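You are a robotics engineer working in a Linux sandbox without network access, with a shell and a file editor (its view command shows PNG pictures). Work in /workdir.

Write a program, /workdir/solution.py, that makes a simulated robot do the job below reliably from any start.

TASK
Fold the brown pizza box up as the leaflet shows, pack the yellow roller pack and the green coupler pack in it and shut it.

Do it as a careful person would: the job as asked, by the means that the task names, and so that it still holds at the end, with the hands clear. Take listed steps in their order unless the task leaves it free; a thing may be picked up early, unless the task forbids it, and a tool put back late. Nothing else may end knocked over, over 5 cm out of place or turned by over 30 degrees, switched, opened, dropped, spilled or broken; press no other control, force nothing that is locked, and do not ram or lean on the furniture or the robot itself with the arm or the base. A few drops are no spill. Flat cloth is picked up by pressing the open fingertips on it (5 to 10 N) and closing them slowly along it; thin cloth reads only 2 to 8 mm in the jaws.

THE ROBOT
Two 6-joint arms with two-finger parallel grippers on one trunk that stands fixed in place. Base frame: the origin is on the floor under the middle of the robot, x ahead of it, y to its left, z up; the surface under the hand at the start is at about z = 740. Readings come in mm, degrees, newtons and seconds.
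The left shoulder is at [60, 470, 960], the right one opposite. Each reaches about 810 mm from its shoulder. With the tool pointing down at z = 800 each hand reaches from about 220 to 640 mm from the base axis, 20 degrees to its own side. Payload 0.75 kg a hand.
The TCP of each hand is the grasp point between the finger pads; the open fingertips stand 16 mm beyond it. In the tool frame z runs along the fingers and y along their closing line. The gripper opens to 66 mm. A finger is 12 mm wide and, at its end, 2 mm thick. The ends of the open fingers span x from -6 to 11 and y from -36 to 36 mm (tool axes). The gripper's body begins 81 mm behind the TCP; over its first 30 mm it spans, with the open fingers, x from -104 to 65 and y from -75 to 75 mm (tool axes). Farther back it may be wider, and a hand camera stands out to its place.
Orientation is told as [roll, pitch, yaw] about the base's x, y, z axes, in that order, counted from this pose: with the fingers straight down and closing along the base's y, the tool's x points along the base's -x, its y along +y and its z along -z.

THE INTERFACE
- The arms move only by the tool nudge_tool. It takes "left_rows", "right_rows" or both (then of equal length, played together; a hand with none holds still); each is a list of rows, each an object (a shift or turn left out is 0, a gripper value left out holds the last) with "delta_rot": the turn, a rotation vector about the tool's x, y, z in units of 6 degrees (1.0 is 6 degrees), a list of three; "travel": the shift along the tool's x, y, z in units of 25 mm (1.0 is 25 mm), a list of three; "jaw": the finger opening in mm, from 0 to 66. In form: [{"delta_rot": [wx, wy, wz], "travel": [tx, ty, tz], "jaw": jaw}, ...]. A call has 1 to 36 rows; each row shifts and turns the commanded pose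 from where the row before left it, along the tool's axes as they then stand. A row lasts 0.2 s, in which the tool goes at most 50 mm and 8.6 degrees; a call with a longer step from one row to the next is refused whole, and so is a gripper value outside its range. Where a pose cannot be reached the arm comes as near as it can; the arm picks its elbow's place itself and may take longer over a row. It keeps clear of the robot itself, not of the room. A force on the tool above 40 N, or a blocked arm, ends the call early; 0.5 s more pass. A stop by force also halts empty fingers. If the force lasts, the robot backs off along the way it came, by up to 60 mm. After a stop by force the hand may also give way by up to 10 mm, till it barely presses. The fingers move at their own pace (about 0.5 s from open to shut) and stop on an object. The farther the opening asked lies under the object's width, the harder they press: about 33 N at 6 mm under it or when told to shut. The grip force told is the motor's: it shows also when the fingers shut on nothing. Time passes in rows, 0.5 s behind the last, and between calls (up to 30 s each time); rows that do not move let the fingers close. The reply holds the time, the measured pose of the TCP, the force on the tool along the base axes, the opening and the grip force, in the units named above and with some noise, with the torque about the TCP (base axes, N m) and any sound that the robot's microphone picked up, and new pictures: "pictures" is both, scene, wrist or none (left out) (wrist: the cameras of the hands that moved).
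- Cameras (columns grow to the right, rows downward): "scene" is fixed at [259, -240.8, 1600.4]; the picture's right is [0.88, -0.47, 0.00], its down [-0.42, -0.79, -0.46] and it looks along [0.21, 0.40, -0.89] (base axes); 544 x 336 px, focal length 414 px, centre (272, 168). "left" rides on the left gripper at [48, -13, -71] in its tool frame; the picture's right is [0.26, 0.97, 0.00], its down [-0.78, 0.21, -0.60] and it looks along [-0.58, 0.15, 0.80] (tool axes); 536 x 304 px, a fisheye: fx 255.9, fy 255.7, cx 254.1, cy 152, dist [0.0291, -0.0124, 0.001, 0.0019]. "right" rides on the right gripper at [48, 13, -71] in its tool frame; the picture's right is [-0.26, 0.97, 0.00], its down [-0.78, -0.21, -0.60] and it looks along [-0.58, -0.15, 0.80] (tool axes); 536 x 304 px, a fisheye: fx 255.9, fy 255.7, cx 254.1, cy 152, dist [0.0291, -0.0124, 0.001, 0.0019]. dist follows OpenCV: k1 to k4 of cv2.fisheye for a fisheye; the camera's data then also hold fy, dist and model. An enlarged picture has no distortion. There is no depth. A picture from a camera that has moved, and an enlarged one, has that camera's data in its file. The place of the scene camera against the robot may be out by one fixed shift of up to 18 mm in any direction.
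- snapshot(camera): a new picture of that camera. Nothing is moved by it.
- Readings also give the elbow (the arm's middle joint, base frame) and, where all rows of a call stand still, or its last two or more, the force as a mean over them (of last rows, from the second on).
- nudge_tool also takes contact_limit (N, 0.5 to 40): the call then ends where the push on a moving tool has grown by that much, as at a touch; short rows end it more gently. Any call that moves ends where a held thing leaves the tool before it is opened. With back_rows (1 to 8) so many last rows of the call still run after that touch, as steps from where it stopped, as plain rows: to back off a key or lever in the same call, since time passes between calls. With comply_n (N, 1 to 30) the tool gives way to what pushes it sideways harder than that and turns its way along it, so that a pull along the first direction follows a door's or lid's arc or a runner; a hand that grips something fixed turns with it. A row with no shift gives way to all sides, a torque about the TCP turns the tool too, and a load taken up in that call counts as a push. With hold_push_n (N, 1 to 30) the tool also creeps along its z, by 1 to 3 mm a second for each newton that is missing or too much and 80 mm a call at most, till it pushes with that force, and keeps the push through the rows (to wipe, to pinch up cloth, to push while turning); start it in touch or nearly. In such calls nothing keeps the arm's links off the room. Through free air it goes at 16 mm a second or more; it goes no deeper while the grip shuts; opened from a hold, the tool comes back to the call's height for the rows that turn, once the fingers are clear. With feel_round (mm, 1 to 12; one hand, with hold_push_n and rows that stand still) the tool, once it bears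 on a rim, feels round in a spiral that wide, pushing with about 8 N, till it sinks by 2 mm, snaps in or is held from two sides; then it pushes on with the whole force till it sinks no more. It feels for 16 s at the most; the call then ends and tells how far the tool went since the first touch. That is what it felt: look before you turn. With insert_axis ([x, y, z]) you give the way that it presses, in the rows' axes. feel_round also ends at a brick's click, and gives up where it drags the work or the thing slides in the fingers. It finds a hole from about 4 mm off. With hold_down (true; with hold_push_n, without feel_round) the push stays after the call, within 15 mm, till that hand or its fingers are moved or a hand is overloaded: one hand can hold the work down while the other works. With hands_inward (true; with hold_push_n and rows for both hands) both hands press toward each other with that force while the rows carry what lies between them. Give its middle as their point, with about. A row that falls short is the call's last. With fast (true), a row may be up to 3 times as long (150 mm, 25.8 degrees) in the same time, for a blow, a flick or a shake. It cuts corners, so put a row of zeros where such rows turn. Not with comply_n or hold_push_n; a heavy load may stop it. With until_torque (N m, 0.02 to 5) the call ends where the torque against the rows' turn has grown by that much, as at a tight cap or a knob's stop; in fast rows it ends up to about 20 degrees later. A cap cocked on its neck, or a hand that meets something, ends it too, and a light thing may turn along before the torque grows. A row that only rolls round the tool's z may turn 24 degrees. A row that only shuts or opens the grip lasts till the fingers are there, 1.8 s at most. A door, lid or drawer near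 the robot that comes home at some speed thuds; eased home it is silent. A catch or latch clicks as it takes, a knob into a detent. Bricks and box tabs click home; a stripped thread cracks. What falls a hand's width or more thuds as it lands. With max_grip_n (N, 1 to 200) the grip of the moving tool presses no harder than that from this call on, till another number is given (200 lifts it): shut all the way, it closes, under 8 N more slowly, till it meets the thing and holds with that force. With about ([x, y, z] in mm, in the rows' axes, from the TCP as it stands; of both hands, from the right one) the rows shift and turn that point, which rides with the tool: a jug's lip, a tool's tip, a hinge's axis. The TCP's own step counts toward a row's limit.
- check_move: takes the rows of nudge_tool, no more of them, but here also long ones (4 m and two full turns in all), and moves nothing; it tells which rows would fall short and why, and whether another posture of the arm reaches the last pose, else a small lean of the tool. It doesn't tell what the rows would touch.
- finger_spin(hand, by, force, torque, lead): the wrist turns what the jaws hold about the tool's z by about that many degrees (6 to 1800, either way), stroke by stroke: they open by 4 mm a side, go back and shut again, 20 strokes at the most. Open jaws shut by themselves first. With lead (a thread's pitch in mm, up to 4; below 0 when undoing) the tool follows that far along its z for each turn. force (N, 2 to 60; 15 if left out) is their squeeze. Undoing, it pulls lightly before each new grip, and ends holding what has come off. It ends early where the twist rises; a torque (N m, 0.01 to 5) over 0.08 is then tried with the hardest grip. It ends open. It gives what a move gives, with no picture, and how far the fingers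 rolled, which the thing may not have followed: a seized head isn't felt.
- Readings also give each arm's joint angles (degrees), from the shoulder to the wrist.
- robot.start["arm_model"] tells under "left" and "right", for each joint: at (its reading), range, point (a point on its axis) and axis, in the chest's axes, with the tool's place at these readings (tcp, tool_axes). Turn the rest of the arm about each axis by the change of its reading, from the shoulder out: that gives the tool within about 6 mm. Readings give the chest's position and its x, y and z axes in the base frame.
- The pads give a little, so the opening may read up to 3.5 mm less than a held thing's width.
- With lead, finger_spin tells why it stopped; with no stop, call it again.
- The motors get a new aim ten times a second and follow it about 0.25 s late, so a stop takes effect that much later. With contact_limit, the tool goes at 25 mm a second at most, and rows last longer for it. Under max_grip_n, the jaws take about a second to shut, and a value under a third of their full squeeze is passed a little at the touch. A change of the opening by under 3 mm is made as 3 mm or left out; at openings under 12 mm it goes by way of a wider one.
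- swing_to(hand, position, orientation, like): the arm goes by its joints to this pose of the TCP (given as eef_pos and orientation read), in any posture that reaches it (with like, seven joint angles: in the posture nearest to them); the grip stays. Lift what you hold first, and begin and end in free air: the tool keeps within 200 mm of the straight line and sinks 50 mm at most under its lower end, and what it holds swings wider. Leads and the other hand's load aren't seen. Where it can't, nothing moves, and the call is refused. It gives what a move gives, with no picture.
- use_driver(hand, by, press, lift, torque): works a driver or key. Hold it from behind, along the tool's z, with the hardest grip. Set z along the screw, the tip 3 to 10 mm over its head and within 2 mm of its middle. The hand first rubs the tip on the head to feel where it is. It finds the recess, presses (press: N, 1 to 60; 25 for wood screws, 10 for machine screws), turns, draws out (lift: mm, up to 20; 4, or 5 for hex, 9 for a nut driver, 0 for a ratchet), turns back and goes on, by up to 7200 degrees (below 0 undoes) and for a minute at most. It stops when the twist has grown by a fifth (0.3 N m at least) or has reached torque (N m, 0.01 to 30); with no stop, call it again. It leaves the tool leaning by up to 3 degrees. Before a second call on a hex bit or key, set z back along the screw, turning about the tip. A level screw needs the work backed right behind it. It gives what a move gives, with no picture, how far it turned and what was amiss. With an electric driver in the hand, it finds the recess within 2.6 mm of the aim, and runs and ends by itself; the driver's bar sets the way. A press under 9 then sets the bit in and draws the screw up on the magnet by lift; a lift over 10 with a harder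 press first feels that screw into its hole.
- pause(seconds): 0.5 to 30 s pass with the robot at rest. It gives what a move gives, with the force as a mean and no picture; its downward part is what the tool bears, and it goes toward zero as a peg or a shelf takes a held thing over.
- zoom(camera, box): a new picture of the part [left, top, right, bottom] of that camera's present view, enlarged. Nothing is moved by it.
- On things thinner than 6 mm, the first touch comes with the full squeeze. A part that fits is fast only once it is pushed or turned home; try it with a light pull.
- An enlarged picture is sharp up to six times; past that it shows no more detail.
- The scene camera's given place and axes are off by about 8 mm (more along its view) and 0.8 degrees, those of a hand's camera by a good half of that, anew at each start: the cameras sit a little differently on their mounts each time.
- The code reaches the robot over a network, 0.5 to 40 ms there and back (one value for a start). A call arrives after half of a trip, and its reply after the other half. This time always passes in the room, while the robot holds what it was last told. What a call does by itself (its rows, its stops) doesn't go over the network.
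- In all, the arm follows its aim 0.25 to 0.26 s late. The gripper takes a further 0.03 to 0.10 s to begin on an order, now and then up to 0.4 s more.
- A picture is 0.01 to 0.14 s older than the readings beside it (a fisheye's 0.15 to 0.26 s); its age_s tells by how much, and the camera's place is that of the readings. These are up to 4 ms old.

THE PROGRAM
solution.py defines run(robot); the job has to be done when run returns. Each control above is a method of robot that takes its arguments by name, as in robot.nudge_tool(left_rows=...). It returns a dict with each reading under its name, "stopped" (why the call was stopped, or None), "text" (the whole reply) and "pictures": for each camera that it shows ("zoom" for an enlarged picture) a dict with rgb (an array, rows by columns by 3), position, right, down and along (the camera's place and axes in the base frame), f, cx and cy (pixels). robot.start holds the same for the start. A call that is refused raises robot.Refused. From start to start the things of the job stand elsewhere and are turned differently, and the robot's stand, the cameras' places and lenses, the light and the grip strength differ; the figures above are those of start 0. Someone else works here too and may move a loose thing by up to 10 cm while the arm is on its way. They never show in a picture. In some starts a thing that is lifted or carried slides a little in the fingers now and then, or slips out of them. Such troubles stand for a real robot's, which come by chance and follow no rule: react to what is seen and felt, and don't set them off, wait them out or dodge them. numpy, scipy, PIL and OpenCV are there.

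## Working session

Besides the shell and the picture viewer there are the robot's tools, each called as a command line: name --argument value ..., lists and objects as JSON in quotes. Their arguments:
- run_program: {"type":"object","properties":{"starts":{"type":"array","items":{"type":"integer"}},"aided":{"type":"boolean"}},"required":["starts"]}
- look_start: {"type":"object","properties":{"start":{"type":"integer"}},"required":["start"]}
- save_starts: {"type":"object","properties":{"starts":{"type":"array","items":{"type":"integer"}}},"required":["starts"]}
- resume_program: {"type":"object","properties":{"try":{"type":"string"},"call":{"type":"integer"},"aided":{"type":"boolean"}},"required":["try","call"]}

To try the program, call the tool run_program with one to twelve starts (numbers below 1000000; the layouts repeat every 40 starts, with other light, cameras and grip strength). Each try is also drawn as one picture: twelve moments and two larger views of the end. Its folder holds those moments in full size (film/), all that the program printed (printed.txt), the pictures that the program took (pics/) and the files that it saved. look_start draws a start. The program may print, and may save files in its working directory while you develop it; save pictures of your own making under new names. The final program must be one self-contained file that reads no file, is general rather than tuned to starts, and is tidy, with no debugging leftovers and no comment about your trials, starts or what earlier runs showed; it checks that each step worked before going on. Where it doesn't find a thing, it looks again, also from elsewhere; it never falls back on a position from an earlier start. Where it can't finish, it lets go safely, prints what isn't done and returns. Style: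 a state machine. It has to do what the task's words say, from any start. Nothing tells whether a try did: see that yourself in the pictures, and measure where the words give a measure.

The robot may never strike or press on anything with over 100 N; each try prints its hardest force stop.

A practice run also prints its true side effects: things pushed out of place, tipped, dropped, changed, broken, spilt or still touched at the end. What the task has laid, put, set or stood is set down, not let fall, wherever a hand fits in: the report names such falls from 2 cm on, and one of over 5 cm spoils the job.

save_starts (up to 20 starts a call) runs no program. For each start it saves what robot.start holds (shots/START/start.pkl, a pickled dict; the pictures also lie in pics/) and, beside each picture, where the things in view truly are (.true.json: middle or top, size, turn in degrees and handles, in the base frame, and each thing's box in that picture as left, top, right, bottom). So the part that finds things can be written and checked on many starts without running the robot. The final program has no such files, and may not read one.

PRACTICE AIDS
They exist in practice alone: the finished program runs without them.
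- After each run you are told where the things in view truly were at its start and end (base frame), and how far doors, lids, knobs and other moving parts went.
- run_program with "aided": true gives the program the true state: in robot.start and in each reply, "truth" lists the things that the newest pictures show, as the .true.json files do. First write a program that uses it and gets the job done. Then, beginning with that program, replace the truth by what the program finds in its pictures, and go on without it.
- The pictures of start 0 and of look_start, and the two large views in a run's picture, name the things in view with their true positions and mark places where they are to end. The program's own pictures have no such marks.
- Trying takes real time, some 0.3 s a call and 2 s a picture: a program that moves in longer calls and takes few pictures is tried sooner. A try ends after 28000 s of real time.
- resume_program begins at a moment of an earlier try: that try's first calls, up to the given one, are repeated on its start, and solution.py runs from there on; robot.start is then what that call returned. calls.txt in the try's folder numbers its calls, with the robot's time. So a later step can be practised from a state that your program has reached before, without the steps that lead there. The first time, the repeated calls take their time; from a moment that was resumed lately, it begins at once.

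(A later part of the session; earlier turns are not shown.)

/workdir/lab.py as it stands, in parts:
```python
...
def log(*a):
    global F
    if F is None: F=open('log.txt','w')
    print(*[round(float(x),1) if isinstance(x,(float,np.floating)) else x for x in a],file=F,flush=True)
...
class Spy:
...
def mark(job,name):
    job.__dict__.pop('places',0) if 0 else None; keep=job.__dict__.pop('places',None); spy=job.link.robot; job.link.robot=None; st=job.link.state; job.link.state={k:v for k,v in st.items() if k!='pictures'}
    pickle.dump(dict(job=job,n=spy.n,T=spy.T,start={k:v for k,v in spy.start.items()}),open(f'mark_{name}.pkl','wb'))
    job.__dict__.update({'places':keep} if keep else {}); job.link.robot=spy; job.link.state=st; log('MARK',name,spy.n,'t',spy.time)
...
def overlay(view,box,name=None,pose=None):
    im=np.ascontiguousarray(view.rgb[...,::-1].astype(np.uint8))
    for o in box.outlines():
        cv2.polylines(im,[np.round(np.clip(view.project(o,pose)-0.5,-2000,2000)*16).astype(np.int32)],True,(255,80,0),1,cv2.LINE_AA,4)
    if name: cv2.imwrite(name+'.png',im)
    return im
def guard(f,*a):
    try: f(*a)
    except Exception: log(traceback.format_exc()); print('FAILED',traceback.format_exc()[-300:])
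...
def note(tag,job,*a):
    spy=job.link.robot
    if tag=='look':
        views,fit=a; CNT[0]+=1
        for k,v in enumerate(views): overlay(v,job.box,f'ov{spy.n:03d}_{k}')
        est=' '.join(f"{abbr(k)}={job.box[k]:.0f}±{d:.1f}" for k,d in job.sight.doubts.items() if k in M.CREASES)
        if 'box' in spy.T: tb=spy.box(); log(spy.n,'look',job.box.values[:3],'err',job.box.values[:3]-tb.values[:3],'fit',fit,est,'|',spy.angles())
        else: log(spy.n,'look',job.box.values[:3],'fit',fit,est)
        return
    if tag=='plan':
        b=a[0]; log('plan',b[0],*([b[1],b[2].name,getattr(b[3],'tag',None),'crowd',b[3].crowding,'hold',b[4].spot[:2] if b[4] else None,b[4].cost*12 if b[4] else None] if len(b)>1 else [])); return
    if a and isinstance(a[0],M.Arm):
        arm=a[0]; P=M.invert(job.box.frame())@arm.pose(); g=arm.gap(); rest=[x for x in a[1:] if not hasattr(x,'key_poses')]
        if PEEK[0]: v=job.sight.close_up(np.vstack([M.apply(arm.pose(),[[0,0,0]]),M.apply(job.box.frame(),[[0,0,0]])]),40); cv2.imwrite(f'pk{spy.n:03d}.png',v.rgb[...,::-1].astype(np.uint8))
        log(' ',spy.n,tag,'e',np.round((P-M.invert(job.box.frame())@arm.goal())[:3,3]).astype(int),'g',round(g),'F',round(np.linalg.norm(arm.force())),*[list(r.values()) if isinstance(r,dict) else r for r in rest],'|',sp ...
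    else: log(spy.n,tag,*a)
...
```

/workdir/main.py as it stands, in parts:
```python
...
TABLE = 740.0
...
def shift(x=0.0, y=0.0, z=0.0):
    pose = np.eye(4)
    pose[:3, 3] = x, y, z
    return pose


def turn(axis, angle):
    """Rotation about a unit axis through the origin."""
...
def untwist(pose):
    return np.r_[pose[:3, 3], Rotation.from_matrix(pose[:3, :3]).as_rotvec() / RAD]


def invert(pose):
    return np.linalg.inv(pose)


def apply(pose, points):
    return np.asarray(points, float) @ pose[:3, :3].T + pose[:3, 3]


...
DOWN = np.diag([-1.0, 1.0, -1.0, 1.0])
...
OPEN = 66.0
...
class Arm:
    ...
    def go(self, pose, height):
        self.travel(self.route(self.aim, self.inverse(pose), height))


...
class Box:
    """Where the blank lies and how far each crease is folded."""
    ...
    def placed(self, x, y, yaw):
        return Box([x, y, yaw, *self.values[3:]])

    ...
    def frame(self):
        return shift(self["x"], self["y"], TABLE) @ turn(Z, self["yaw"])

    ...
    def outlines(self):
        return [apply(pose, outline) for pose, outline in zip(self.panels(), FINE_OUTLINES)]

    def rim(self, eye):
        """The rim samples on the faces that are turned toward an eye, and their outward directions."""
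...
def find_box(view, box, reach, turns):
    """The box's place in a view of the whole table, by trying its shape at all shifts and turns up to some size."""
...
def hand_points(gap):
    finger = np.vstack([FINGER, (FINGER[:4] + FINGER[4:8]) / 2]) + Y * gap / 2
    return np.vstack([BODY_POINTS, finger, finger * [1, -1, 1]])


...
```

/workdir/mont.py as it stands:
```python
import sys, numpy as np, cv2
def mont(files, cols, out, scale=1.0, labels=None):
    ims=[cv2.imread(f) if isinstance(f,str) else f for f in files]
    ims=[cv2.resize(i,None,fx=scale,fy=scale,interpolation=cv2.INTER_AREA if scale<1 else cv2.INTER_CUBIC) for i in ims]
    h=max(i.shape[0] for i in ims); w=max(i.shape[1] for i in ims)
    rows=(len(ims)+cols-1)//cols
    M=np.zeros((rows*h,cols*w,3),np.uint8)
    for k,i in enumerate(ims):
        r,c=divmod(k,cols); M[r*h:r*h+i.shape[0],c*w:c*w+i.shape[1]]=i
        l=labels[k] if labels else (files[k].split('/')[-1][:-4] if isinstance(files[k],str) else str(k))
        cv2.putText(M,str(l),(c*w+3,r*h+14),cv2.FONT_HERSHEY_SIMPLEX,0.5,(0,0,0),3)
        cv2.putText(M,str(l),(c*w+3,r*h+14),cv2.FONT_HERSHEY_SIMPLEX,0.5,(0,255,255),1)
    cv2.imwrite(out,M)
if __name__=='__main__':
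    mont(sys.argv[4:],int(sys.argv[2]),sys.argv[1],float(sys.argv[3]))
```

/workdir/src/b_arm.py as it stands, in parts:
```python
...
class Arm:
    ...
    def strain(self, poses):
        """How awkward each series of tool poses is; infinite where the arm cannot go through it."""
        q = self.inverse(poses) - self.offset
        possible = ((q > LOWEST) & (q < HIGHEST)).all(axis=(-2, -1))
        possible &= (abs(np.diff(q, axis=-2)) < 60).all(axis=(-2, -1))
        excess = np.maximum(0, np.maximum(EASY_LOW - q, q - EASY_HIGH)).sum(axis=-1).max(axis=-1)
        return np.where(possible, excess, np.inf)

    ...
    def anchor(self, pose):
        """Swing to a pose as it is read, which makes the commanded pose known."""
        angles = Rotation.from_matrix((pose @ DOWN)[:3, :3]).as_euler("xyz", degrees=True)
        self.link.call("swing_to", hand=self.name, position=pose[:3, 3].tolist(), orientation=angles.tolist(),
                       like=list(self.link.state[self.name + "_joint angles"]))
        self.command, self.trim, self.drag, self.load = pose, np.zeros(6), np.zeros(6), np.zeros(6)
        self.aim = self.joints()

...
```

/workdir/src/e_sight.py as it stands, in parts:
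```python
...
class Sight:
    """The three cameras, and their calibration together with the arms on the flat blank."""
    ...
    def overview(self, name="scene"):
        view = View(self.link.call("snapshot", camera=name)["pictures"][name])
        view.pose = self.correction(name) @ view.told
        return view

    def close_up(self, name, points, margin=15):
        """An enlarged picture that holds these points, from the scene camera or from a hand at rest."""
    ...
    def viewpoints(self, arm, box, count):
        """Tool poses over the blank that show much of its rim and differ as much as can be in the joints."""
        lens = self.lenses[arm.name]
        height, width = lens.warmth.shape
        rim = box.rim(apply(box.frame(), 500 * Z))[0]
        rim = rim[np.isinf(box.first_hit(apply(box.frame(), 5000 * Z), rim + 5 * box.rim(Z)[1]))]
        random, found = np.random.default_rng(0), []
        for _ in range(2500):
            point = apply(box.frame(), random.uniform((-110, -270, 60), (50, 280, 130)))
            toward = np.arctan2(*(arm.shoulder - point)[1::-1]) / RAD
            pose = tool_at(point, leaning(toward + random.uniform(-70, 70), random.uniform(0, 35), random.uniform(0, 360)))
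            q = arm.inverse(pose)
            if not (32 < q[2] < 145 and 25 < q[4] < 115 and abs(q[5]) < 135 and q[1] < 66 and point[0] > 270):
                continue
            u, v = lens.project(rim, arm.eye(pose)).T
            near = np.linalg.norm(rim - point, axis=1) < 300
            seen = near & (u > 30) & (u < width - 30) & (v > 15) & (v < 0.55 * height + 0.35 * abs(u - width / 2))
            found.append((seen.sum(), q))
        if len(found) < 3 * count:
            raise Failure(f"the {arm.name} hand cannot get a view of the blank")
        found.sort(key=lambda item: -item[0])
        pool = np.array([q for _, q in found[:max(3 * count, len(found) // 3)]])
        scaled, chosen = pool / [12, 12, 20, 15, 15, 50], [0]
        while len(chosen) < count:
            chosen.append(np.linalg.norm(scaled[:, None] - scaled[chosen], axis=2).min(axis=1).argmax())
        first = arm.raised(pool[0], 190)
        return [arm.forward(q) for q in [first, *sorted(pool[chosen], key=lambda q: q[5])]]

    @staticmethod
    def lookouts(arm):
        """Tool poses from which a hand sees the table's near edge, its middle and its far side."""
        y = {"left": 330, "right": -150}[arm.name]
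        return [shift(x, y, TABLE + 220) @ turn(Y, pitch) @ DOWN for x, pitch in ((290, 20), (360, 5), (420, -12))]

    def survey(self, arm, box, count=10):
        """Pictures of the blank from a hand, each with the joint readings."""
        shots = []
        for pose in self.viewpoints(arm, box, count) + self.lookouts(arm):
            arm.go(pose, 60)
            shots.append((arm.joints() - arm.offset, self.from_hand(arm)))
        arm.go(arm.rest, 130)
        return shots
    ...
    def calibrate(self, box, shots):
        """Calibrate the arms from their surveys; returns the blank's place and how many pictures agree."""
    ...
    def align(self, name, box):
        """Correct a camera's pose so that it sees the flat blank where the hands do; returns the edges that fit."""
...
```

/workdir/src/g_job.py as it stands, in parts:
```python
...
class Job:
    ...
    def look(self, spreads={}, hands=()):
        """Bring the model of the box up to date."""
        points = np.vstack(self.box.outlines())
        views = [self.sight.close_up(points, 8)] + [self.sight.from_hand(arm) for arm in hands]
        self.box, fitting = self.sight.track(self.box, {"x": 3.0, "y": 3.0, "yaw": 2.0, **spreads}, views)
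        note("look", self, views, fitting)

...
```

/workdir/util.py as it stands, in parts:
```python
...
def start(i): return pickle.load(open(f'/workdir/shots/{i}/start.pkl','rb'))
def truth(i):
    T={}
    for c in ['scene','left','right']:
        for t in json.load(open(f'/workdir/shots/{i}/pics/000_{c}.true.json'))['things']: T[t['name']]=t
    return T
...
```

View /workdir/start0/pics/000_scene.png

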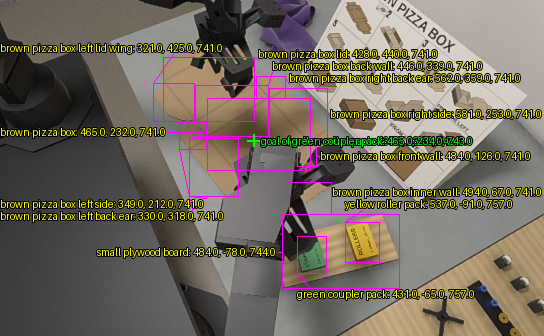

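View /workdir/view/m.png

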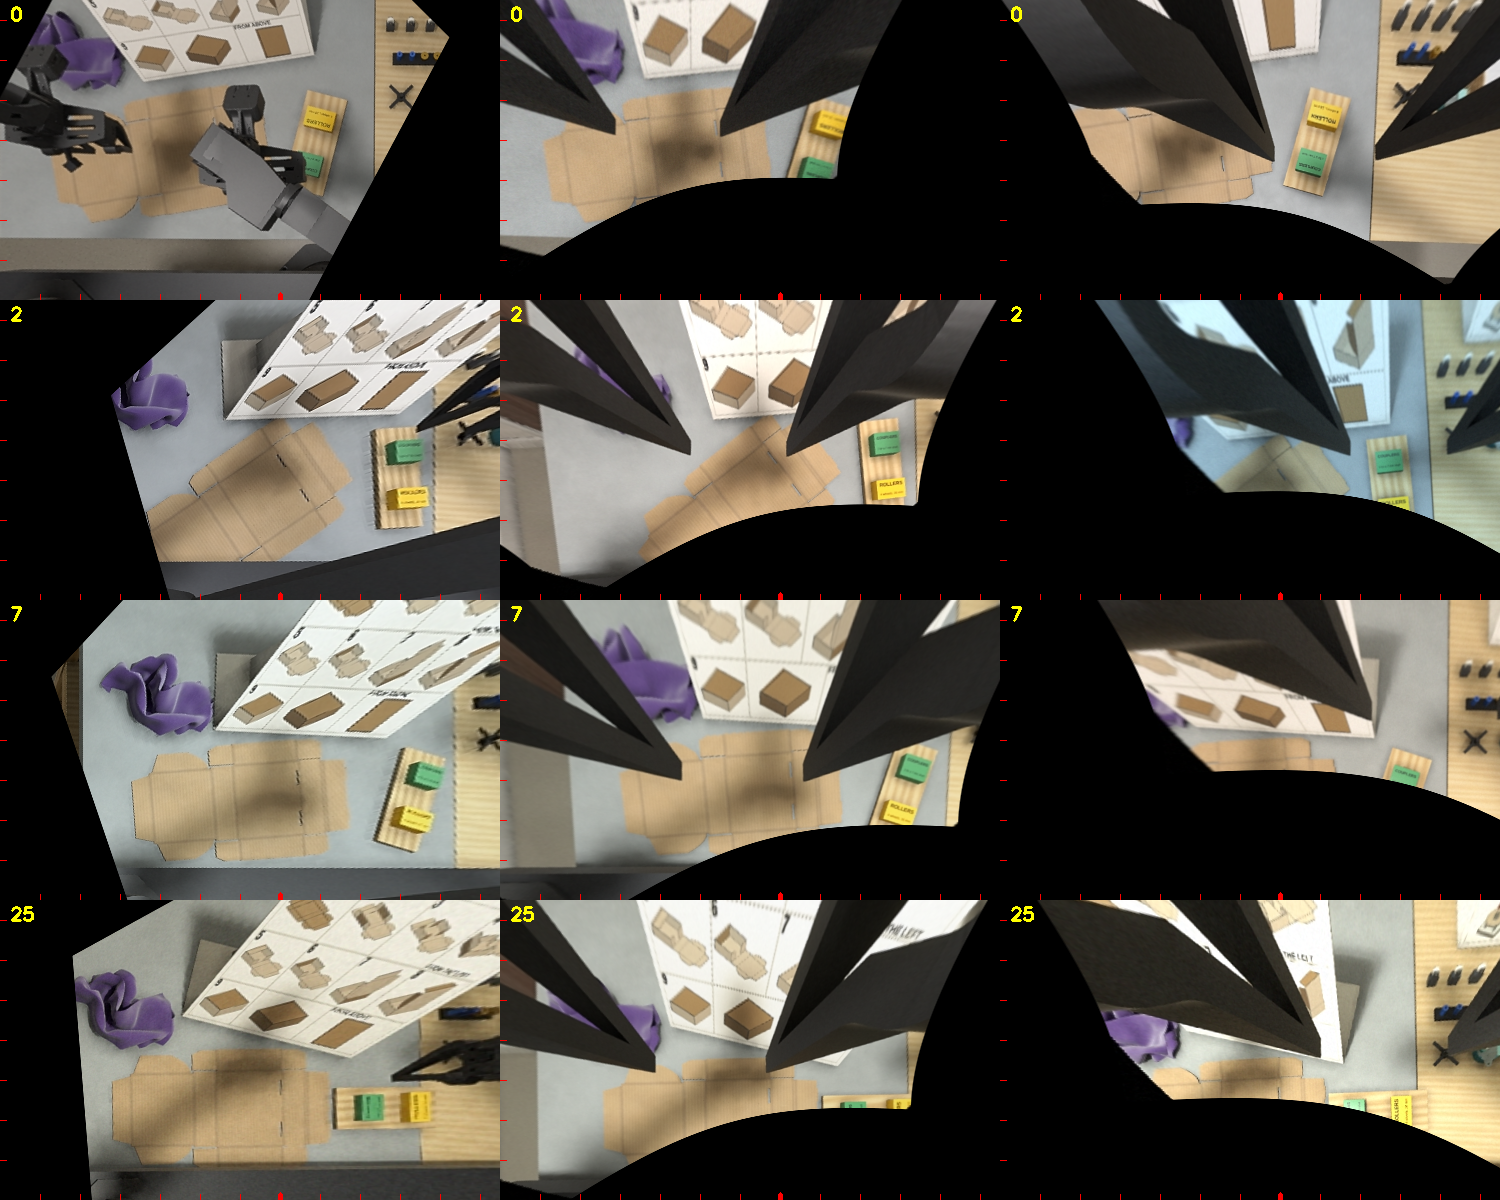

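```bash
cd /workdir; python3 - <<'E'
import util, json
T=util.truth(0)
for k,t in T.items(): print({a:b for a,b in t.items() if a not in('box',)}) if k in ('brown pizza box','yellow roller pack','small plywood board') or 'goal' in k or 'pizza' not in k else None
import numpy as np
for i in range(40):
    T=util.truth(i); b=T['brown pizza box']; g=lambda n:(np.round(T[n].get('centre',T[n].get('top'))[:2]).astype(int).tolist(),round(T[n]['yaw'])) if n in T else None
    print(i,g('brown pizza box'),g('small plywood board'),g('yellow roller pack'),g('green coupler pack'),np.round(util.start(i)['pictures']['scene']['position']).astype(int).tolist())
E
```

```text
{'name': 'brown pizza box', 'centre': [465.0, 232.0, 741.0], 'size': [183.0, 163.0, 3.0], 'yaw': 10.0, 'tilt': 0, 'foot_top_z': [740.0, 743.0]}
{'name': 'yellow roller pack', 'centre': [537.0, -91.0, 757.0], 'size': [70.0, 46.0, 17.0], 'yaw': 76.0, 'tilt': 0, 'foot_top_z': [749.0, 766.0]}
{'name': 'green coupler pack', 'centre': [431.0, -65.0, 757.0], 'size': [62.0, 50.0, 16.0], 'yaw': 76.0, 'tilt': 0, 'foot_top_z': [749.0, 765.0]}
{'name': 'small plywood board', 'centre': [484.0, -78.0, 744.0], 'size': [100.0, 240.0, 9.0], 'yaw': 76.0, 'tilt': 0, 'foot_top_z': [740.0, 749.0]}
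0 ([465, 232], 10) ([484, -78], 76) ([537, -91], 76) ([431, -65], 76) [259, -241, 1600]
1 ([364, 103], 28) ([360, -206], 90) ([415, -206], 90) ([305, -206], 90) [-92, -349, 1504]
2 ([352, 41], 34) ([392, -270], -87) ([337, -273], -87) ([447, -267], -87) [91, 737, 1342]
3 ([411, 91], 18) ([345, -230], -97) ([291, -223], -97) ([400, -237], -97) [-117, -401, 1442]
4 ([381, 75], -17) ([438, -277], -78) ([384, -288], -78) ([492, -265], -78) [-87, -617, 1800]
5 ([459, 211], -2) ([389, -109], -86) ([334, -112], -86) ([444, -105], -86) [-445, -363, 1536]
6 ([380, 126], -5) None ([556, -203], 99) ([447, -221], 99) [240, -575, 1392]
7 ([351, 43], 4) ([350, -298], -107) ([298, -282], -107) ([403, -314], -107) [142, 727, 1354]
8 ([350, 140], 10) ([403, -158], -82) ([349, -165], -82) ([458, -150], -82) [-29, -580, 1776]
9 ([339, 105], 18) ([360, -208], -106) ([308, -193], -106) ([413, -224], -106) [-141, -612, 1768]
10 ([393, 93], -14) ([436, -272], -85) ([382, -277], -85) ([491, -267], -85) [71, 709, 1333]
11 ([333, 76], 7) ([417, -254], 65) ([467, -277], 65) ([367, -231], 65) [206, -478, 1572]
12 ([462, -4], -2) ([483, -261], -96) ([428, -255], -96) ([538, -267], -96) [-228, -739, 2119]
13 ([352, 67], 20) ([416, -274], -87) ([361, -277], -87) ([471, -271], -87) [-194, -598, 1790]
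14 ([393, 133], 35) ([385, -161], -66) ([335, -184], -66) ([436, -138], -66) [-645, -1304, 2121]
15 ([318, 13], 17) ([363, -332], -95) ([309, -328], -95) ([418, -337], -95) [136, -735, 1332]
16 ([275, 159], -33) ([359, -172], 92) ([414, -170], 92) ([304, -175], 92) [-13, -404, 1476]
17 ([370, 78], 19) ([431, -215], -86) ([376, -218], -86) ([486, -211], -86) [295, 600, 1584]
18 ([297, 87], -2) ([349, -249], -94) ([294, -245], -94) ([404, -252], -94) [226, -624, 1394]
19 ([384, 115], -14) ([367, -251], 19) ([385, -304], 19) ([349, -199], 19) [242, 1065, 1574]
20 ([401, 136], 9) ([445, -227], -91) ([390, -226], -91) ([500, -228], -91) [-95, -304, 1502]
21 ([371, 132], 8) ([374, -165], 92) ([429, -164], 92) ([319, -167], 92) [-232, -1438, 2219]
22 ([437, 95], -1) ([357, -222], -89) ([302, -224], -89) ([412, -221], -89) [180, 772, 1362]
23 ([394, 51], -2) ([384, -216], -88) ([329, -218], -88) ([439, -215], -88) [-179, -378, 1402]
24 ([392, 154], 5) ([438, -207], -115) ([388, -183], -115) ([488, -230], -115) [-77, -431, 1404]
25 ([315, 102], 0) ([313, -223], 0) ([313, -278], 0) ([313, -168], 0) [250, 736, 1415]
26 ([434, 105], 7) ([404, -196], 91) ([459, -195], 91) ([349, -197], 91) [-721, 1304, 2278]
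27 ([348, 159], -3) ([351, -166], -77) ([298, -178], -77) ([405, -153], -77) [204, 801, 1414]
28 ([364, 70], -17) ([389, -251], -94) ([334, -247], -94) ([444, -254], -94) [109, -419, 1563]
29 ([358, 205], -13) ([364, -164], -113) ([314, -142], -113) ([415, -185], -113) [-127, -637, 1710]
30 ([354, 106], 0) ([409, -157], 89) ([464, -158], 89) ([354, -156], 89) [-304, -577, 1628]
31 ([364, 147], -19) ([377, -158], -76) ([323, -171], -76) ([430, -145], -76) [69, 757, 1367]
32 ([416, 113], 10) ([434, -201], -103) ([380, -188], -103) ([487, -214], -103) [322, 759, 1427]
33 ([460, 126], 3) ([362, -236], 5) ([367, -291], 5) ([357, -182], 5) [143, -405, 1648]
34 ([411, 91], 10) ([364, -281], -89) ([309, -282], -89) ([419, -280], -89) [37, -608, 1931]
35 ([379, 77], 29) ([338, -288], -172) ([331, -234], -172) ([345, -343], -172) [208, -1078, 2193]
36 ([352, 66], -12) ([332, -299], 16) ([347, -352], 16) ([317, -246], 16) [-2, -401, 1628]
37 ([416, 156], 22) ([389, -110], -90) ([334, -109], -90) ([444, -110], -90) [166, -706, 1688]
38 ([425, 118], -9) ([448, -260], -88) ([393, -262], -88) ([503, -258], -88) [-94, -294, 1478]
39 ([287, 74], 24) ([361, -233], -77) ([307, -245], -77) ([415, -221], -77) [17, -402, 1593]
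```

```bash
cd /workdir; grep -l "calibrate" runs/*/solution.py | tail -3; f=$(grep -l "calibrate" runs/*/solution.py | tail -1); cat $f | head -30; head -20 $(dirname $f)/log.txt; tail -3 $(dirname $f)/calls.txt; du -sh runs; df -h /workdir | tail -1
```

```text
runs/016_start6/solution.py
import sys; sys.path.insert(0,'/workdir')
from lab import *
def run(robot): guard(body,robot)
def body(robot):
    import types
    spy=Spy(robot); job=types.SimpleNamespace(); link=job.link=M.Link(spy); arms=job.arms=[M.Arm(link,n) for n in('left','right')]; sight=job.sight=M.Sight(link,arms)
    for a in arms: a.anchor(a.rest_pose())
    v=sight.overview(); box,sc=M.find_blank(v); tb=spy.box(); log('blank',box.values[:3],sc,'true',tb.values[:3])
    t=time.time(); shots={a.name:sight.survey(a,box) for a in arms}; log('survey',time.time()-t,spy.time)
    job.box=box; job.shots=shots; job.tb=tb; mark(job,'survey')
    t=time.time(); box,good=sight.calibrate(box,shots); log('cal',time.time()-t,box.values[:3],good)
    for a in arms: log(a.name,a.offset,a.mount,np.linalg.norm(sight.errors[a.name],axis=1))
    log('scene',sight.align_scene(box),M.untwist(M.invert(sight.whole.told)@sight.correction@sight.whole.told))
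    job.box=box; job.shots=None; mark(job,'cal')
blank [375. 165.  -4.] 0.8 true [380.1 126.3  -4.8]
survey 52.7 89.0
MARK survey 49 t 89.0
cal 9.4 [381.  123.8  -5.4] 11
left [ 0.   0.   0.3  0.6 -1.4 -0.1] [  0.1   1.  -19.9  -0.6   0.1   0.2] [1.2 1.2 2.  1.5 0.6 0.7 1.1 1.3 2.3 2.5 2.1]
right [-1.7  0.  -0.3  3.1  2.7 -2.1] [-1.4  4.9  3.1 -1.   0.4  0.2] [1.2 2.2 2.7 1.5 2.1 1.  1.4 1.1 2.2 0.9 2. ]
scene 186 [-4.  11.2 -9.5 -0.6  1.1  0.7]
MARK cal 51 t 89.0
49 89.0 s nudge_tool
50 98.4 s zoom
51 98.5 s zoom
1.7G	runs
/dev/vda        252G  3.1G   79G   4% /
```

```bash
cd /workdir; python3 - <<'E'
import re
p='src/e_sight.py'; s=open(p).read()
s=s.replace("""            if not (32 < q[2] < 145 and 25 < q[4] < 115 and abs(q[5]) < 135 and q[1] < 66 and point[0] > 270):
                continue
""","""            if not (32 < q[2] < 145 and 25 < q[4] < 115 and abs(q[5]) < 135 and q[1] < 66 and point[0] > 255):
                continue
            x, _, z = apply(pose, hand_points(OPEN)).T
            if (x - 0.3 * (z - TABLE)).max() > rim[:, 0].max() - 30 or ((x < 215) & (z < TABLE + 130)).any():
                continue
""")
s=s.replace("""    @staticmethod
    def lookouts(arm):
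        \"\"\"Tool poses from which a hand sees the table's near edge, its middle and its far side.\"\"\"
        y = {"left": 330, "right": -150}[arm.name]
        return [shift(x, y, TABLE + 220) @ turn(Y, pitch) @ DOWN for x, pitch in ((290, 20), (360, 5), (420, -12))]
""","""    @staticmethod
    def lookouts(arm):
        \"\"\"Tool poses from which a hand sees the table's near edge, its middle and its far side.\"\"\"
        y = {"left": 300, "right": -150}[arm.name]
        return [shift(x, y, TABLE + 220) @ turn(Y, pitch) @ DOWN for x, pitch in ((280, 15), (330, -5), (390, -28))]
""")
open(p,'w').write(s)
p='src/g_job.py'; s=open(p).read()
s=s.replace('self.sight.close_up(points, 8)','self.sight.close_up("scene", points, 8)')
open(p,'w').write(s)
p='lab.py'; s=open(p).read()
s=s.replace("job.sight.close_up(np.vstack([M.apply","job.sight.close_up('scene',np.vstack([M.apply")
open(p,'w').write(s)
E
cat > solution.py <<'E'
import sys; sys.path.insert(0,'/workdir')
from steps import *
def run(robot): guard(body,robot)
def body(robot):
    spy=Spy(robot); t=time.time(); job=Job(spy); sight=job.sight
    for a in job.arms: a.go(a.rest,270); a.anchor(a.rest)
    v=sight.overview(); box,sc=find_box(v,Box().placed(380,110,0),250,44); tb=spy.box(); log('blank',box.values[:3],round(sc,2),'true',tb.values[:3],time.time()-t)
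    overlay(v,box,'first')
    shots={a.name:sight.survey(a,box) for a in job.arms}; log('survey',time.time()-t,spy.time)
    for a in job.arms: a.anchor(a.rest)
    job.box=box; job.shots=shots; job.tb=tb; job.first=v; mark(job,'survey')
    box,good=sight.calibrate(box,shots); log('cal',time.time()-t,box.values[:3],'err',box.values[:3]-tb.values[:3],good)
    for a in job.arms: log(a.name,a.offset,a.mount,np.linalg.norm(sight.errors[a.name],axis=1))
    for n in ('scene','left','right'):
        log(n,sight.align(n,box),untwist(invert(box.frame())@sight.fixes[n]@box.frame()))
        overlay(sight.close_up(n,np.vstack(box.outlines())),box,'al_'+n)
    job.box=box; job.rests=[sight.overview(n) for n in ('scene','left','right')]; mark(job,'cal'); log(time.time()-t)
E
python3 - <<'E'
import sys; sys.path.insert(0,'/workdir')
from steps import *
import util
class R:
    def __init__(s,i): s.start=util.start(i)
for i in (16,39,25,12,0,18,15):
    job=Job(R(i)); t=util.truth(i)['brown pizza box']; b=Box().placed(*t['centre'][:2],t['yaw']); o=[]
    for a in job.arms:
        try: o.append(len(job.sight.viewpoints(a,b,10)))
        except Failure as e: o.append(str(e))
    print(i,o,[a.strain(np.array(Sight.lookouts(a))) for a in job.arms])
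E
```

```text
16 [11, 11] [array(0.), array(0.)]
39 [11, 11] [array(0.), array(0.)]
25 [11, 11] [array(0.), array(0.)]
12 [11, 11] [array(0.), array(0.)]
0 [11, 11] [array(0.), array(0.)]
18 [11, 11] [array(0.), array(0.)]
15 [11, 11] [array(0.), array(0.)]
```

run_program --starts '[25,14,2,0]' --aided true

```text
start 25: the program ran to its end; ended at 135 s after 77 calls; force stops 0; side effects: none; picture: runs/066_start25/film.png
truly, at the start (base frame, mm): brown pizza box middle [315.0, 102.0, 741.0], turned 0.0 degrees; yellow roller pack middle [313.0, -278.0, 757.0], turned 0.0 degrees; brown pizza box inside top [315.0, 103.0, 743.0], turned 0.0 degrees; green coupler pack middle [313.0, -168.0, 757.0], turned 0.0 degrees; brown pizza box back wall middle [314.0, 210.0, 741.0], turned to -0.0 degrees (shut 90.0, open 0.0); brown pizza box right side middle [433.0, 102.0, 741.0], turned to 0.0 degrees (shut 90.0, open 0.0); brown pizza box front wall middle [315.0, -7.0, 741.0], turned to -0.0 degrees (shut 90.0, open 0.0); brown pizza box right back ear middle [432.0, 210.0, 741.0], turned to 0.0 degrees (shut 90.0, open 0.0); brown pizza box left side middle [197.0, 101.0, 741.0], turned to 0.0 degrees (shut 90.0, open 0.0); brown pizza box wall top middle [316.0, -37.0, 741.0], turned to -0.0 degrees (shut 90.0, open 0.0); box leaflet middle [580.0, 38.0, 873.0], turned -104.0 degrees; brown pizza box left back ear middle [196.0, 209.0, 741.0], turned to 0.0 degrees (shut 90.0, open 0.0); brown pizza box right front ear middle [433.0, -5.0, 741.0], turned to -0.0 degrees (shut 90.0, open 0.0); small plywood board middle [313.0, -223.0, 744.0], turned 0.0 degrees; brown pizza box left front ear middle [197.0, -7.0, 741.0], turned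 to -0.0 degrees (shut 90.0, open 0.0); brown pizza box inner wall middle [316.0, -66.0, 741.0], turned to -0.0 degrees (shut 90.0, open 0.0)
truly, at the end (base frame, mm): brown pizza box middle [315.0, 102.0, 741.0], turned 0.0 degrees; yellow roller pack middle [313.0, -278.0, 757.0], turned 0.0 degrees; brown pizza box inside top [315.0, 103.0, 743.0], turned 0.0 degrees; green coupler pack middle [313.0, -168.0, 757.0], turned 0.0 degrees; small plywood board middle [313.0, -223.0, 744.0], turned 0.0 degrees; cross coupler middle [445.0, -385.0, 753.0], turned -45.0 degrees; nylon spacer middle [540.0, -380.0, 758.0], turned -90.0 degrees; brown pizza box inner wall middle [316.0, -66.0, 741.0], turned to -0.0 degrees (shut 90.0, open 0.0); teal gear motor middle [445.0, -486.0, 758.0], turned -90.0 degrees; pin rack middle [540.0, -425.0, 747.0], turned -90.0 degrees; brown pizza box wall top middle [316.0, -37.0, 741.0], turned to -0.0 degrees (shut 90.0, open 0.0); roller post middle [615.0, -358.0, 760.0], turned -90.0 degrees; brown pizza box lid flap middle [313.0, 411.0, 741.0], turned to 0.0 degrees (shut 90.0, open 0.0); brown pizza box front wall middle [315.0, -7.0, 741.0], turned to -0.0 degrees (shut 90.0, open 0.0); brown pizza box right front ear middle [433.0, -5.0, 741.0], turned to -0.0 degrees (shut 90.0, open 0.0); roller post middle [615.0, -454.0, 760.0], turned -90.0 degrees
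truly, parts that move: brown pizza box back wall turns from 90 (shut) to 0 (open) degrees: -0 at the start, -0 to -0 on the way, -0 at the end; brown pizza box right side turns from 90 (shut) to 0 (open) degrees: 0 at the start, 0 to 0 on the way, 0 at the end; brown pizza box front wall turns from 90 (shut) to 0 (open) degrees: -0 at the start, -0 to -0 on the way, -0 at the end; brown pizza box right back ear turns from 90 (shut) to 0 (open) degrees: 0 at the start, 0 to 0 on the way, 0 at the end; brown pizza box left side turns from 90 (shut) to 0 (open) degrees: 0 at the start, 0 to 0 on the way, 0 at the end; brown pizza box wall top turns from 90 (shut) to 0 (open) degrees: -0 at the start, -0 to -0 on the way, -0 at the end; brown pizza box left back ear turns from 90 (shut) to 0 (open) degrees: 0 at the start, 0 to 0 on the way, 0 at the end; brown pizza box right front ear turns from 90 (shut) to 0 (open) degrees: -0 at the start, -0 to -0 on the way, -0 at the end

start 14: the program ran to its end; ended at 129 s after 77 calls; force stops 0; side effects: none; picture: runs/066_start14/film.png
truly, at the start (base frame, mm): brown pizza box middle [393.0, 133.0, 741.0], turned 35.0 degrees; yellow roller pack middle [335.0, -184.0, 757.0], turned -66.0 degrees; brown pizza box inside top [392.0, 134.0, 743.0], turned 35.0 degrees; green coupler pack middle [436.0, -138.0, 757.0], turned -66.0 degrees; small plywood board middle [385.0, -161.0, 744.0], turned -66.0 degrees; brown pizza box left front ear middle [359.0, -23.0, 741.0], turned to -0.0 degrees (shut 90.0, open 0.0); brown pizza box back wall middle [331.0, 221.0, 741.0], turned to -0.0 degrees (shut 90.0, open 0.0); brown pizza box left side middle [297.0, 65.0, 741.0], turned to 0.0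 degrees (shut 90.0, open 0.0); brown pizza box left back ear middle [235.0, 153.0, 741.0], turned to 0.0 degrees (shut 90.0, open 0.0); brown pizza box inner wall middle [490.0, -4.0, 741.0], turned to -0.0 degrees (shut 90.0, open 0.0); brown pizza box wall top middle [473.0, 20.0, 741.0], turned to -0.0 degrees (shut 90.0, open 0.0); brown pizza box front wall middle [455.0, 44.0, 741.0], turned to -0.0 degrees (shut 90.0, open 0.0); brown pizza box lid middle [272.0, 306.0, 741.0], turned to -0.0 degrees (shut 90.0, open 0.0); brown pizza box right side middle [490.0, 201.0, 741.0], turned to -0.0 degrees (shut 90.0, open 0.0); brown pizza box left lid wing middle [182.0, 247.0, 741.0], turned to 0.0 degrees (shut 90.0, open 0.0); brown pizza box right back ear middle [428.0, 289.0, 741.0], turned to 0.0 degrees (shut 90.0, open 0.0)
truly, at the end (base frame, mm): brown pizza box middle [393.0, 133.0, 741.0], turned 35.0 degrees; yellow roller pack middle [335.0, -184.0, 757.0], turned -66.0 degrees; brown pizza box inside top [392.0, 134.0, 743.0], turned 35.0 degrees; green coupler pack middle [436.0, -138.0, 757.0], turned -66.0 degrees; brown pizza box lid flap middle [215.0, 386.0, 741.0], turned to 0.0 degrees (shut 90.0, open 0.0); brown pizza box right lid wing middle [357.0, 370.0, 741.0], turned to 0.0 degrees (shut 90.0, open 0.0); small plywood board middle [385.0, -161.0, 744.0], turned -66.0 degrees; cross coupler middle [545.0, -335.0, 753.0], turned -45.0 degrees; brown pizza box lid middle [272.0, 306.0, 741.0], turned to -0.0 degrees (shut 90.0, open 0.0); teal gear motor middle [545.0, -436.0, 758.0], turned -90.0 degrees; nylon spacer middle [640.0, -330.0, 758.0], turned -90.0 degrees; nylon spacer middle [640.0, -360.0, 758.0], turned -90.0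 degrees
truly, parts that move: brown pizza box left front ear turns from 90 (shut) to 0 (open) degrees: -0 at the start, -0 to -0 on the way, -0 at the end; brown pizza box back wall turns from 90 (shut) to 0 (open) degrees: -0 at the start, -0 to -0 on the way, -0 at the end; brown pizza box left side turns from 90 (shut) to 0 (open) degrees: 0 at the start, 0 to 0 on the way, 0 at the end; brown pizza box left back ear turns from 90 (shut) to 0 (open) degrees: 0 at the start, 0 to 0 on the way, 0 at the end; brown pizza box inner wall turns from 90 (shut) to 0 (open) degrees: -0 at the start, -0 to -0 on the way, -0 at the end; brown pizza box wall top turns from 90 (shut) to 0 (open) degrees: -0 at the start, -0 to -0 on the way, -0 at the end; brown pizza box front wall turns from 90 (shut) to 0 (open) degrees: -0 at the start, -0 to -0 on the way, -0 at the end; brown pizza box lid turns from 90 (shut) to 0 (open) degrees: -0 at the start, -0 to -0 on the way, -0 at the end

start 2: the program ran to its end; ended at 118 s after 77 calls; force stops 0; side effects: none; picture: runs/066_start2/film.png
truly, at the start (base frame, mm): brown pizza box middle [352.0, 41.0, 741.0], turned 34.0 degrees; yellow roller pack middle [337.0, -273.0, 757.0], turned -87.0 degrees; brown pizza box inside top [351.0, 43.0, 743.0], turned 34.0 degrees; green coupler pack middle [447.0, -267.0, 757.0], turned -87.0 degrees; small plywood board middle [392.0, -270.0, 744.0], turned -87.0 degrees; brown pizza box back wall middle [291.0, 131.0, 741.0], turned to -0.0 degrees (shut 90.0, open 0.0); brown pizza box right side middle [450.0, 108.0, 741.0], turned to -0.0 degrees (shut 90.0, open 0.0); brown pizza box left side middle [254.0, -25.0, 741.0], turned to 0.0 degrees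 (shut 90.0, open 0.0); brown pizza box front wall middle [413.0, -48.0, 741.0], turned to -0.0 degrees (shut 90.0, open 0.0); brown pizza box right back ear middle [389.0, 197.0, 741.0], turned to 0.0 degrees (shut 90.0, open 0.0); brown pizza box left back ear middle [194.0, 64.0, 741.0], turned to 0.0 degrees (shut 90.0, open 0.0); brown pizza box left front ear middle [315.0, -114.0, 741.0], turned to -0.0 degrees (shut 90.0, open 0.0); brown pizza box wall top middle [430.0, -73.0, 741.0], turned to -0.0 degrees (shut 90.0, open 0.0); brown pizza box right front ear middle [510.0, 19.0, 741.0], turned to -0.0 degrees (shut 90.0, open 0.0); brown pizza box inner wall middle [446.0, -97.0, 741.0], turned to -0.0 degrees (shut 90.0, open 0.0); brown pizza box lid middle [233.0, 216.0, 741.0], turned to -0.0 degrees (shut 90.0, open 0.0)
truly, at the end (base frame, mm): brown pizza box middle [352.0, 41.0, 741.0], turned 34.0 degrees; yellow roller pack middle [337.0, -273.0, 757.0], turned -87.0 degrees; brown pizza box inside top [351.0, 43.0, 743.0], turned 34.0 degrees; green coupler pack middle [447.0, -267.0, 757.0], turned -87.0 degrees; small plywood board middle [392.0, -270.0, 744.0], turned -87.0 degrees; brown pizza box left front ear middle [315.0, -114.0, 741.0], turned to -0.0 degrees (shut 90.0, open 0.0); brown pizza box inner wall middle [446.0, -97.0, 741.0], turned to -0.0 degrees (shut 90.0, open 0.0); cross coupler middle [495.0, -435.0, 753.0], turned -45.0 degrees; brown pizza box wall top middle [430.0, -73.0, 741.0], turned to -0.0 degrees (shut 90.0, open 0.0); brown pizza box front wall middle [413.0, -48.0, 741.0], turned to -0.0 degrees (shut 90.0, open 0.0); brown pizza box right lid wing middle [320.0, 279.0, 741.0], turned to 0.0 degrees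 (shut 90.0, open 0.0); nylon spacer middle [590.0, -430.0, 758.0], turned -90.0 degrees; brown pizza box left side middle [254.0, -25.0, 741.0], turned to 0.0 degrees (shut 90.0, open 0.0); nylon spacer middle [590.0, -460.0, 758.0], turned -90.0 degrees; box leaflet middle [637.0, -62.0, 873.0], turned -88.0 degrees; teal gear motor middle [495.0, -536.0, 758.0], turned -90.0 degrees
truly, parts that move: brown pizza box back wall turns from 90 (shut) to 0 (open) degrees: -0 at the start, -0 to -0 on the way, -0 at the end; brown pizza box right side turns from 90 (shut) to 0 (open) degrees: -0 at the start, -0 to -0 on the way, -0 at the end; brown pizza box left side turns from 90 (shut) to 0 (open) degrees: 0 at the start, 0 to 0 on the way, 0 at the end; brown pizza box front wall turns from 90 (shut) to 0 (open) degrees: -0 at the start, -0 to -0 on the way, -0 at the end; brown pizza box right back ear turns from 90 (shut) to 0 (open) degrees: 0 at the start, 0 to 0 on the way, 0 at the end; brown pizza box left back ear turns from 90 (shut) to 0 (open) degrees: 0 at the start, 0 to 0 on the way, 0 at the end; brown pizza box left front ear turns from 90 (shut) to 0 (open) degrees: -0 at the start, -0 to -0 on the way, -0 at the end; brown pizza box wall top turns from 90 (shut) to 0 (open) degrees: -0 at the start, -0 to -0 on the way, -0 at the end

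start 0: the program ran to its end; ended at 125 s after 77 calls; force stops 0; side effects: none; picture: runs/066_start0/film.png
truly, at the start (base frame, mm): brown pizza box middle [465.0, 232.0, 741.0], turned 10.0 degrees; yellow roller pack middle [537.0, -91.0, 757.0], turned 76.0 degrees; brown pizza box inside top [465.0, 234.0, 743.0], turned 10.0 degrees; green coupler pack middle [431.0, -65.0, 757.0], turned 76.0 degrees; brown pizza box left side middle [349.0, 212.0, 741.0], turned to 0.0 degrees (shut 90.0, open 0.0); brown pizza box back wall middle [446.0, 339.0, 741.0], turned to -0.0 degrees (shut 90.0, open 0.0); brown pizza box left back ear middle [330.0, 318.0, 741.0], turned to 0.0 degrees (shut 90.0, open 0.0); brown pizza box front wall middle [484.0, 126.0, 741.0], turned to -0.0 degrees (shut 90.0, open 0.0); brown pizza box left front ear middle [368.0, 106.0, 741.0], turned to -0.0 degrees (shut 90.0, open 0.0); small plywood board middle [484.0, -78.0, 744.0], turned 76.0 degrees; brown pizza box right side middle [581.0, 253.0, 741.0], turned to 0.0 degrees (shut 90.0, open 0.0); brown pizza box wall top middle [489.0, 96.0, 741.0], turned to -0.0 degrees (shut 90.0, open 0.0); brown pizza box right back ear middle [562.0, 359.0, 741.0], turned to 0.0 degrees (shut 90.0, open 0.0); brown pizza box lid middle [428.0, 440.0, 741.0], turned to 0.0 degrees (shut 90.0, open 0.0); brown pizza box inner wall middle [494.0, 67.0, 741.0], turned to -0.0 degrees (shut 90.0, open 0.0); brown pizza box left lid wing middle [321.0, 425.0, 741.0], turned to 0.0 degrees (shut 90.0, open 0.0)
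truly, at the end (base frame, mm): brown pizza box middle [465.0, 232.0, 741.0], turned 10.0 degrees; yellow roller pack middle [537.0, -91.0, 757.0], turned 76.0 degrees; brown pizza box inside top [465.0, 234.0, 743.0], turned 10.0 degrees; green coupler pack middle [431.0, -65.0, 757.0], turned 76.0 degrees; brown pizza box lid flap middle [410.0, 537.0, 741.0], turned to 0.0 degrees (shut 90.0, open 0.0); brown pizza box left lid wing middle [321.0, 425.0, 741.0], turned to 0.0 degrees (shut 90.0, open 0.0); cross coupler middle [595.0, -285.0, 753.0], turned -45.0 degrees; small plywood board middle [484.0, -78.0, 744.0], turned 76.0 degrees; brown pizza box lid middle [428.0, 440.0, 741.0], turned to 0.0 degrees (shut 90.0, open 0.0); teal gear motor middle [595.0, -386.0, 758.0], turned -90.0 degrees; brown pizza box left back ear middle [330.0, 318.0, 741.0], turned to 0.0 degrees (shut 90.0, open 0.0); brown pizza box right lid wing middle [533.0, 463.0, 741.0], turned to 0.0 degrees (shut 90.0, open 0.0); nylon spacer middle [690.0, -280.0, 758.0], turned -90.0 degrees; brown pizza box back wall middle [446.0, 339.0, 741.0], turned to -0.0 degrees (shut 90.0, open 0.0); nylon spacer middle [690.0, -310.0, 758.0], turned -90.0 degrees; brass thumb nut middle [690.0, -340.0, 754.0], turned -90.0 degrees
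truly, parts that move: brown pizza box left side turns from 90 (shut) to 0 (open) degrees: 0 at the start, 0 to 0 on the way, 0 at the end; brown pizza box back wall turns from 90 (shut) to 0 (open) degrees: -0 at the start, -0 to -0 on the way, -0 at the end; brown pizza box left back ear turns from 90 (shut) to 0 (open) degrees: 0 at the start, 0 to 0 on the way, 0 at the end; brown pizza box front wall turns from 90 (shut) to 0 (open) degrees: -0 at the start, -0 to -0 on the way, -0 at the end; brown pizza box left front ear turns from 90 (shut) to 0 (open) degrees: -0 at the start, -0 to -0 on the way, -0 at the end; brown pizza box right side turns from 90 (shut) to 0 (open) degrees: 0 at the start, 0 to 0 on the way, 0 at the end; brown pizza box wall top turns from 90 (shut) to 0 (open) degrees: -0 at the start, -0 to -0 on the way, -0 at the end; brown pizza box right back ear turns from 90 (shut) to 0 (open) degrees: 0 at the start, 0 to 0 on the way, 0 at the end
```

```bash
cd /workdir; for s in 25 14 2 0; do echo "-- $s"; cut -c1-190 runs/066_start$s/log.txt | grep -v MARK; done; python3 mont.py view/m.png 3 0.9 $(for s in 25 14 2 0; do echo runs/066_start$s/al_{scene,left,right}.png; done)
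```

```text
-- 25
blank [330.  80.   0.] 0.8 true [315.  101.8   0. ] 7.8
survey 90.0 120.5
cal 111.2 [318.7 103.4   0.5] err [3.7 1.6 0.5] 12
left [-0.5  0.3 -0.3 -0.1  0.2 -0.8] [-2.5  2.   4.2 -0.  -0.4  0.1] [1.1 1.7 0.8 1.4 1.6 1.4 1.6 1.7 1.1 2.4 1.5 0.9]
right [-1.   0.1 -0.6  3.2 -0.4  0.3] [-3.   2.3  5.8  0.1  0.1  0.5] [1.5 2.9 1.  1.8 2.5 1.3 1.6 2.3 2.1 2.4 0.9 0.6]
scene 174 [ -8.2   7.  -17.4  -0.3   0.   -0.3]
left 186 [ 1.6 -2.8  3.2 -0.4  0.1 -0. ]
right 178 [ 2.2  0.6 -1.1 -0.   0.1 -0.2]
126.0
-- 14
blank [380. 110.  36.] 0.5 true [393. 133.  35.] 8.4
survey 84.9 113.8
cal 107.3 [395.6 133.7  35.1] err [2.6 0.7 0.1] 13
left [ 0.5  0.2 -0.1 -2.1 -0.6  0.4] [ 2.  -1.4  3.5 -0.1 -0.2 -0.3] [0.4 2.1 0.8 0.4 0.9 2.1 0.6 1.7 1.1 1.6 1.1 1.2 0.9 1.1]
right [-0.6 -0.3  0.3  2.  -0.9  1.9] [10.3  5.1  9.8  0.2 -0.1 -0.4] [1.2 0.9 0.9 1.9 1.3 1.6 1.8 1.8 2.  1.6 1.6 2.6 0.5]
scene 115 [19.7 -0.1 10.4 -0.3 -0.6  0.1]
left 207 [ 0.8 -3.2  0.7  0.  -0.2  0.1]
right 208 [-0.4 -0.   0.3  0.4  0.2 -0.2]
123.0
-- 2
blank [365.  30.  34.] 0.7 true [351.9  41.3  34.2] 7.0
survey 78.4 103.0
cal 99.8 [354.4  40.7  34.2] err [ 2.4 -0.7  0. ] 13
left [-1.   0.2 -0.5  2.7  0.6 -4.9] [ 1.2 -4.6 -7.3 -0.5 -0.  -0.2] [0.5 0.8 1.5 0.7 1.  2.1 1.2 1.3 1.5 1.6 2.3 1.7 1.  0.6]
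right [-0.1 -0.5  0.3  1.1 -1.1  2.3] [-2.   1.8  0.  -0.5  0.1  0.3] [0.7 1.7 2.5 1.7 0.9 2.5 1.3 1.1 1.5 1.7 2.7 1.3 1. ]
scene 161 [ -7.2 -10.1 -13.8   0.    0.1  -0.2]
left 165 [-2.  -0.8  1.5  0.   0.4 -0.2]
right 169 [-0.3 -3.7 -4.  -0.2  0.3 -0.2]
115.1
-- 0
blank [475. 230.  10.] 0.9 true [464.6 232.3  10. ] 7.6
survey 83.6 110.7
cal 106.0 [465.2 231.   10. ] err [ 0.6 -1.3  0. ] 14
left [-0.4  0.1 -0.2  1.1  0.2  1. ] [ 1.1 -4.4  9.  -0.   0.3 -0.6] [1.9 1.7 1.1 1.1 1.5 0.7 0.8 1.6 1.7 1.4 1.1 1.7 1.2 1.2]
right [-0.5 -0.1 -0.   0.9  0.6 -2.3] [ 6.7 -3.6 -0.1  0.1 -0.   0.3] [1.2 3.6 1.2 2.6 2.  2.  2.5 1.2 2.2 2.1 2.3 0.8 0.7 1.1]
scene 241 [ -1.7  12.  -16.7   0.2  -0.    0.2]
left 221 [ 0.5 -0.5 -0.7 -0.1  0.2 -0. ]
right 217 [ 0.9  0.2 -1.7 -0.   0.1  0. ]
121.2
```

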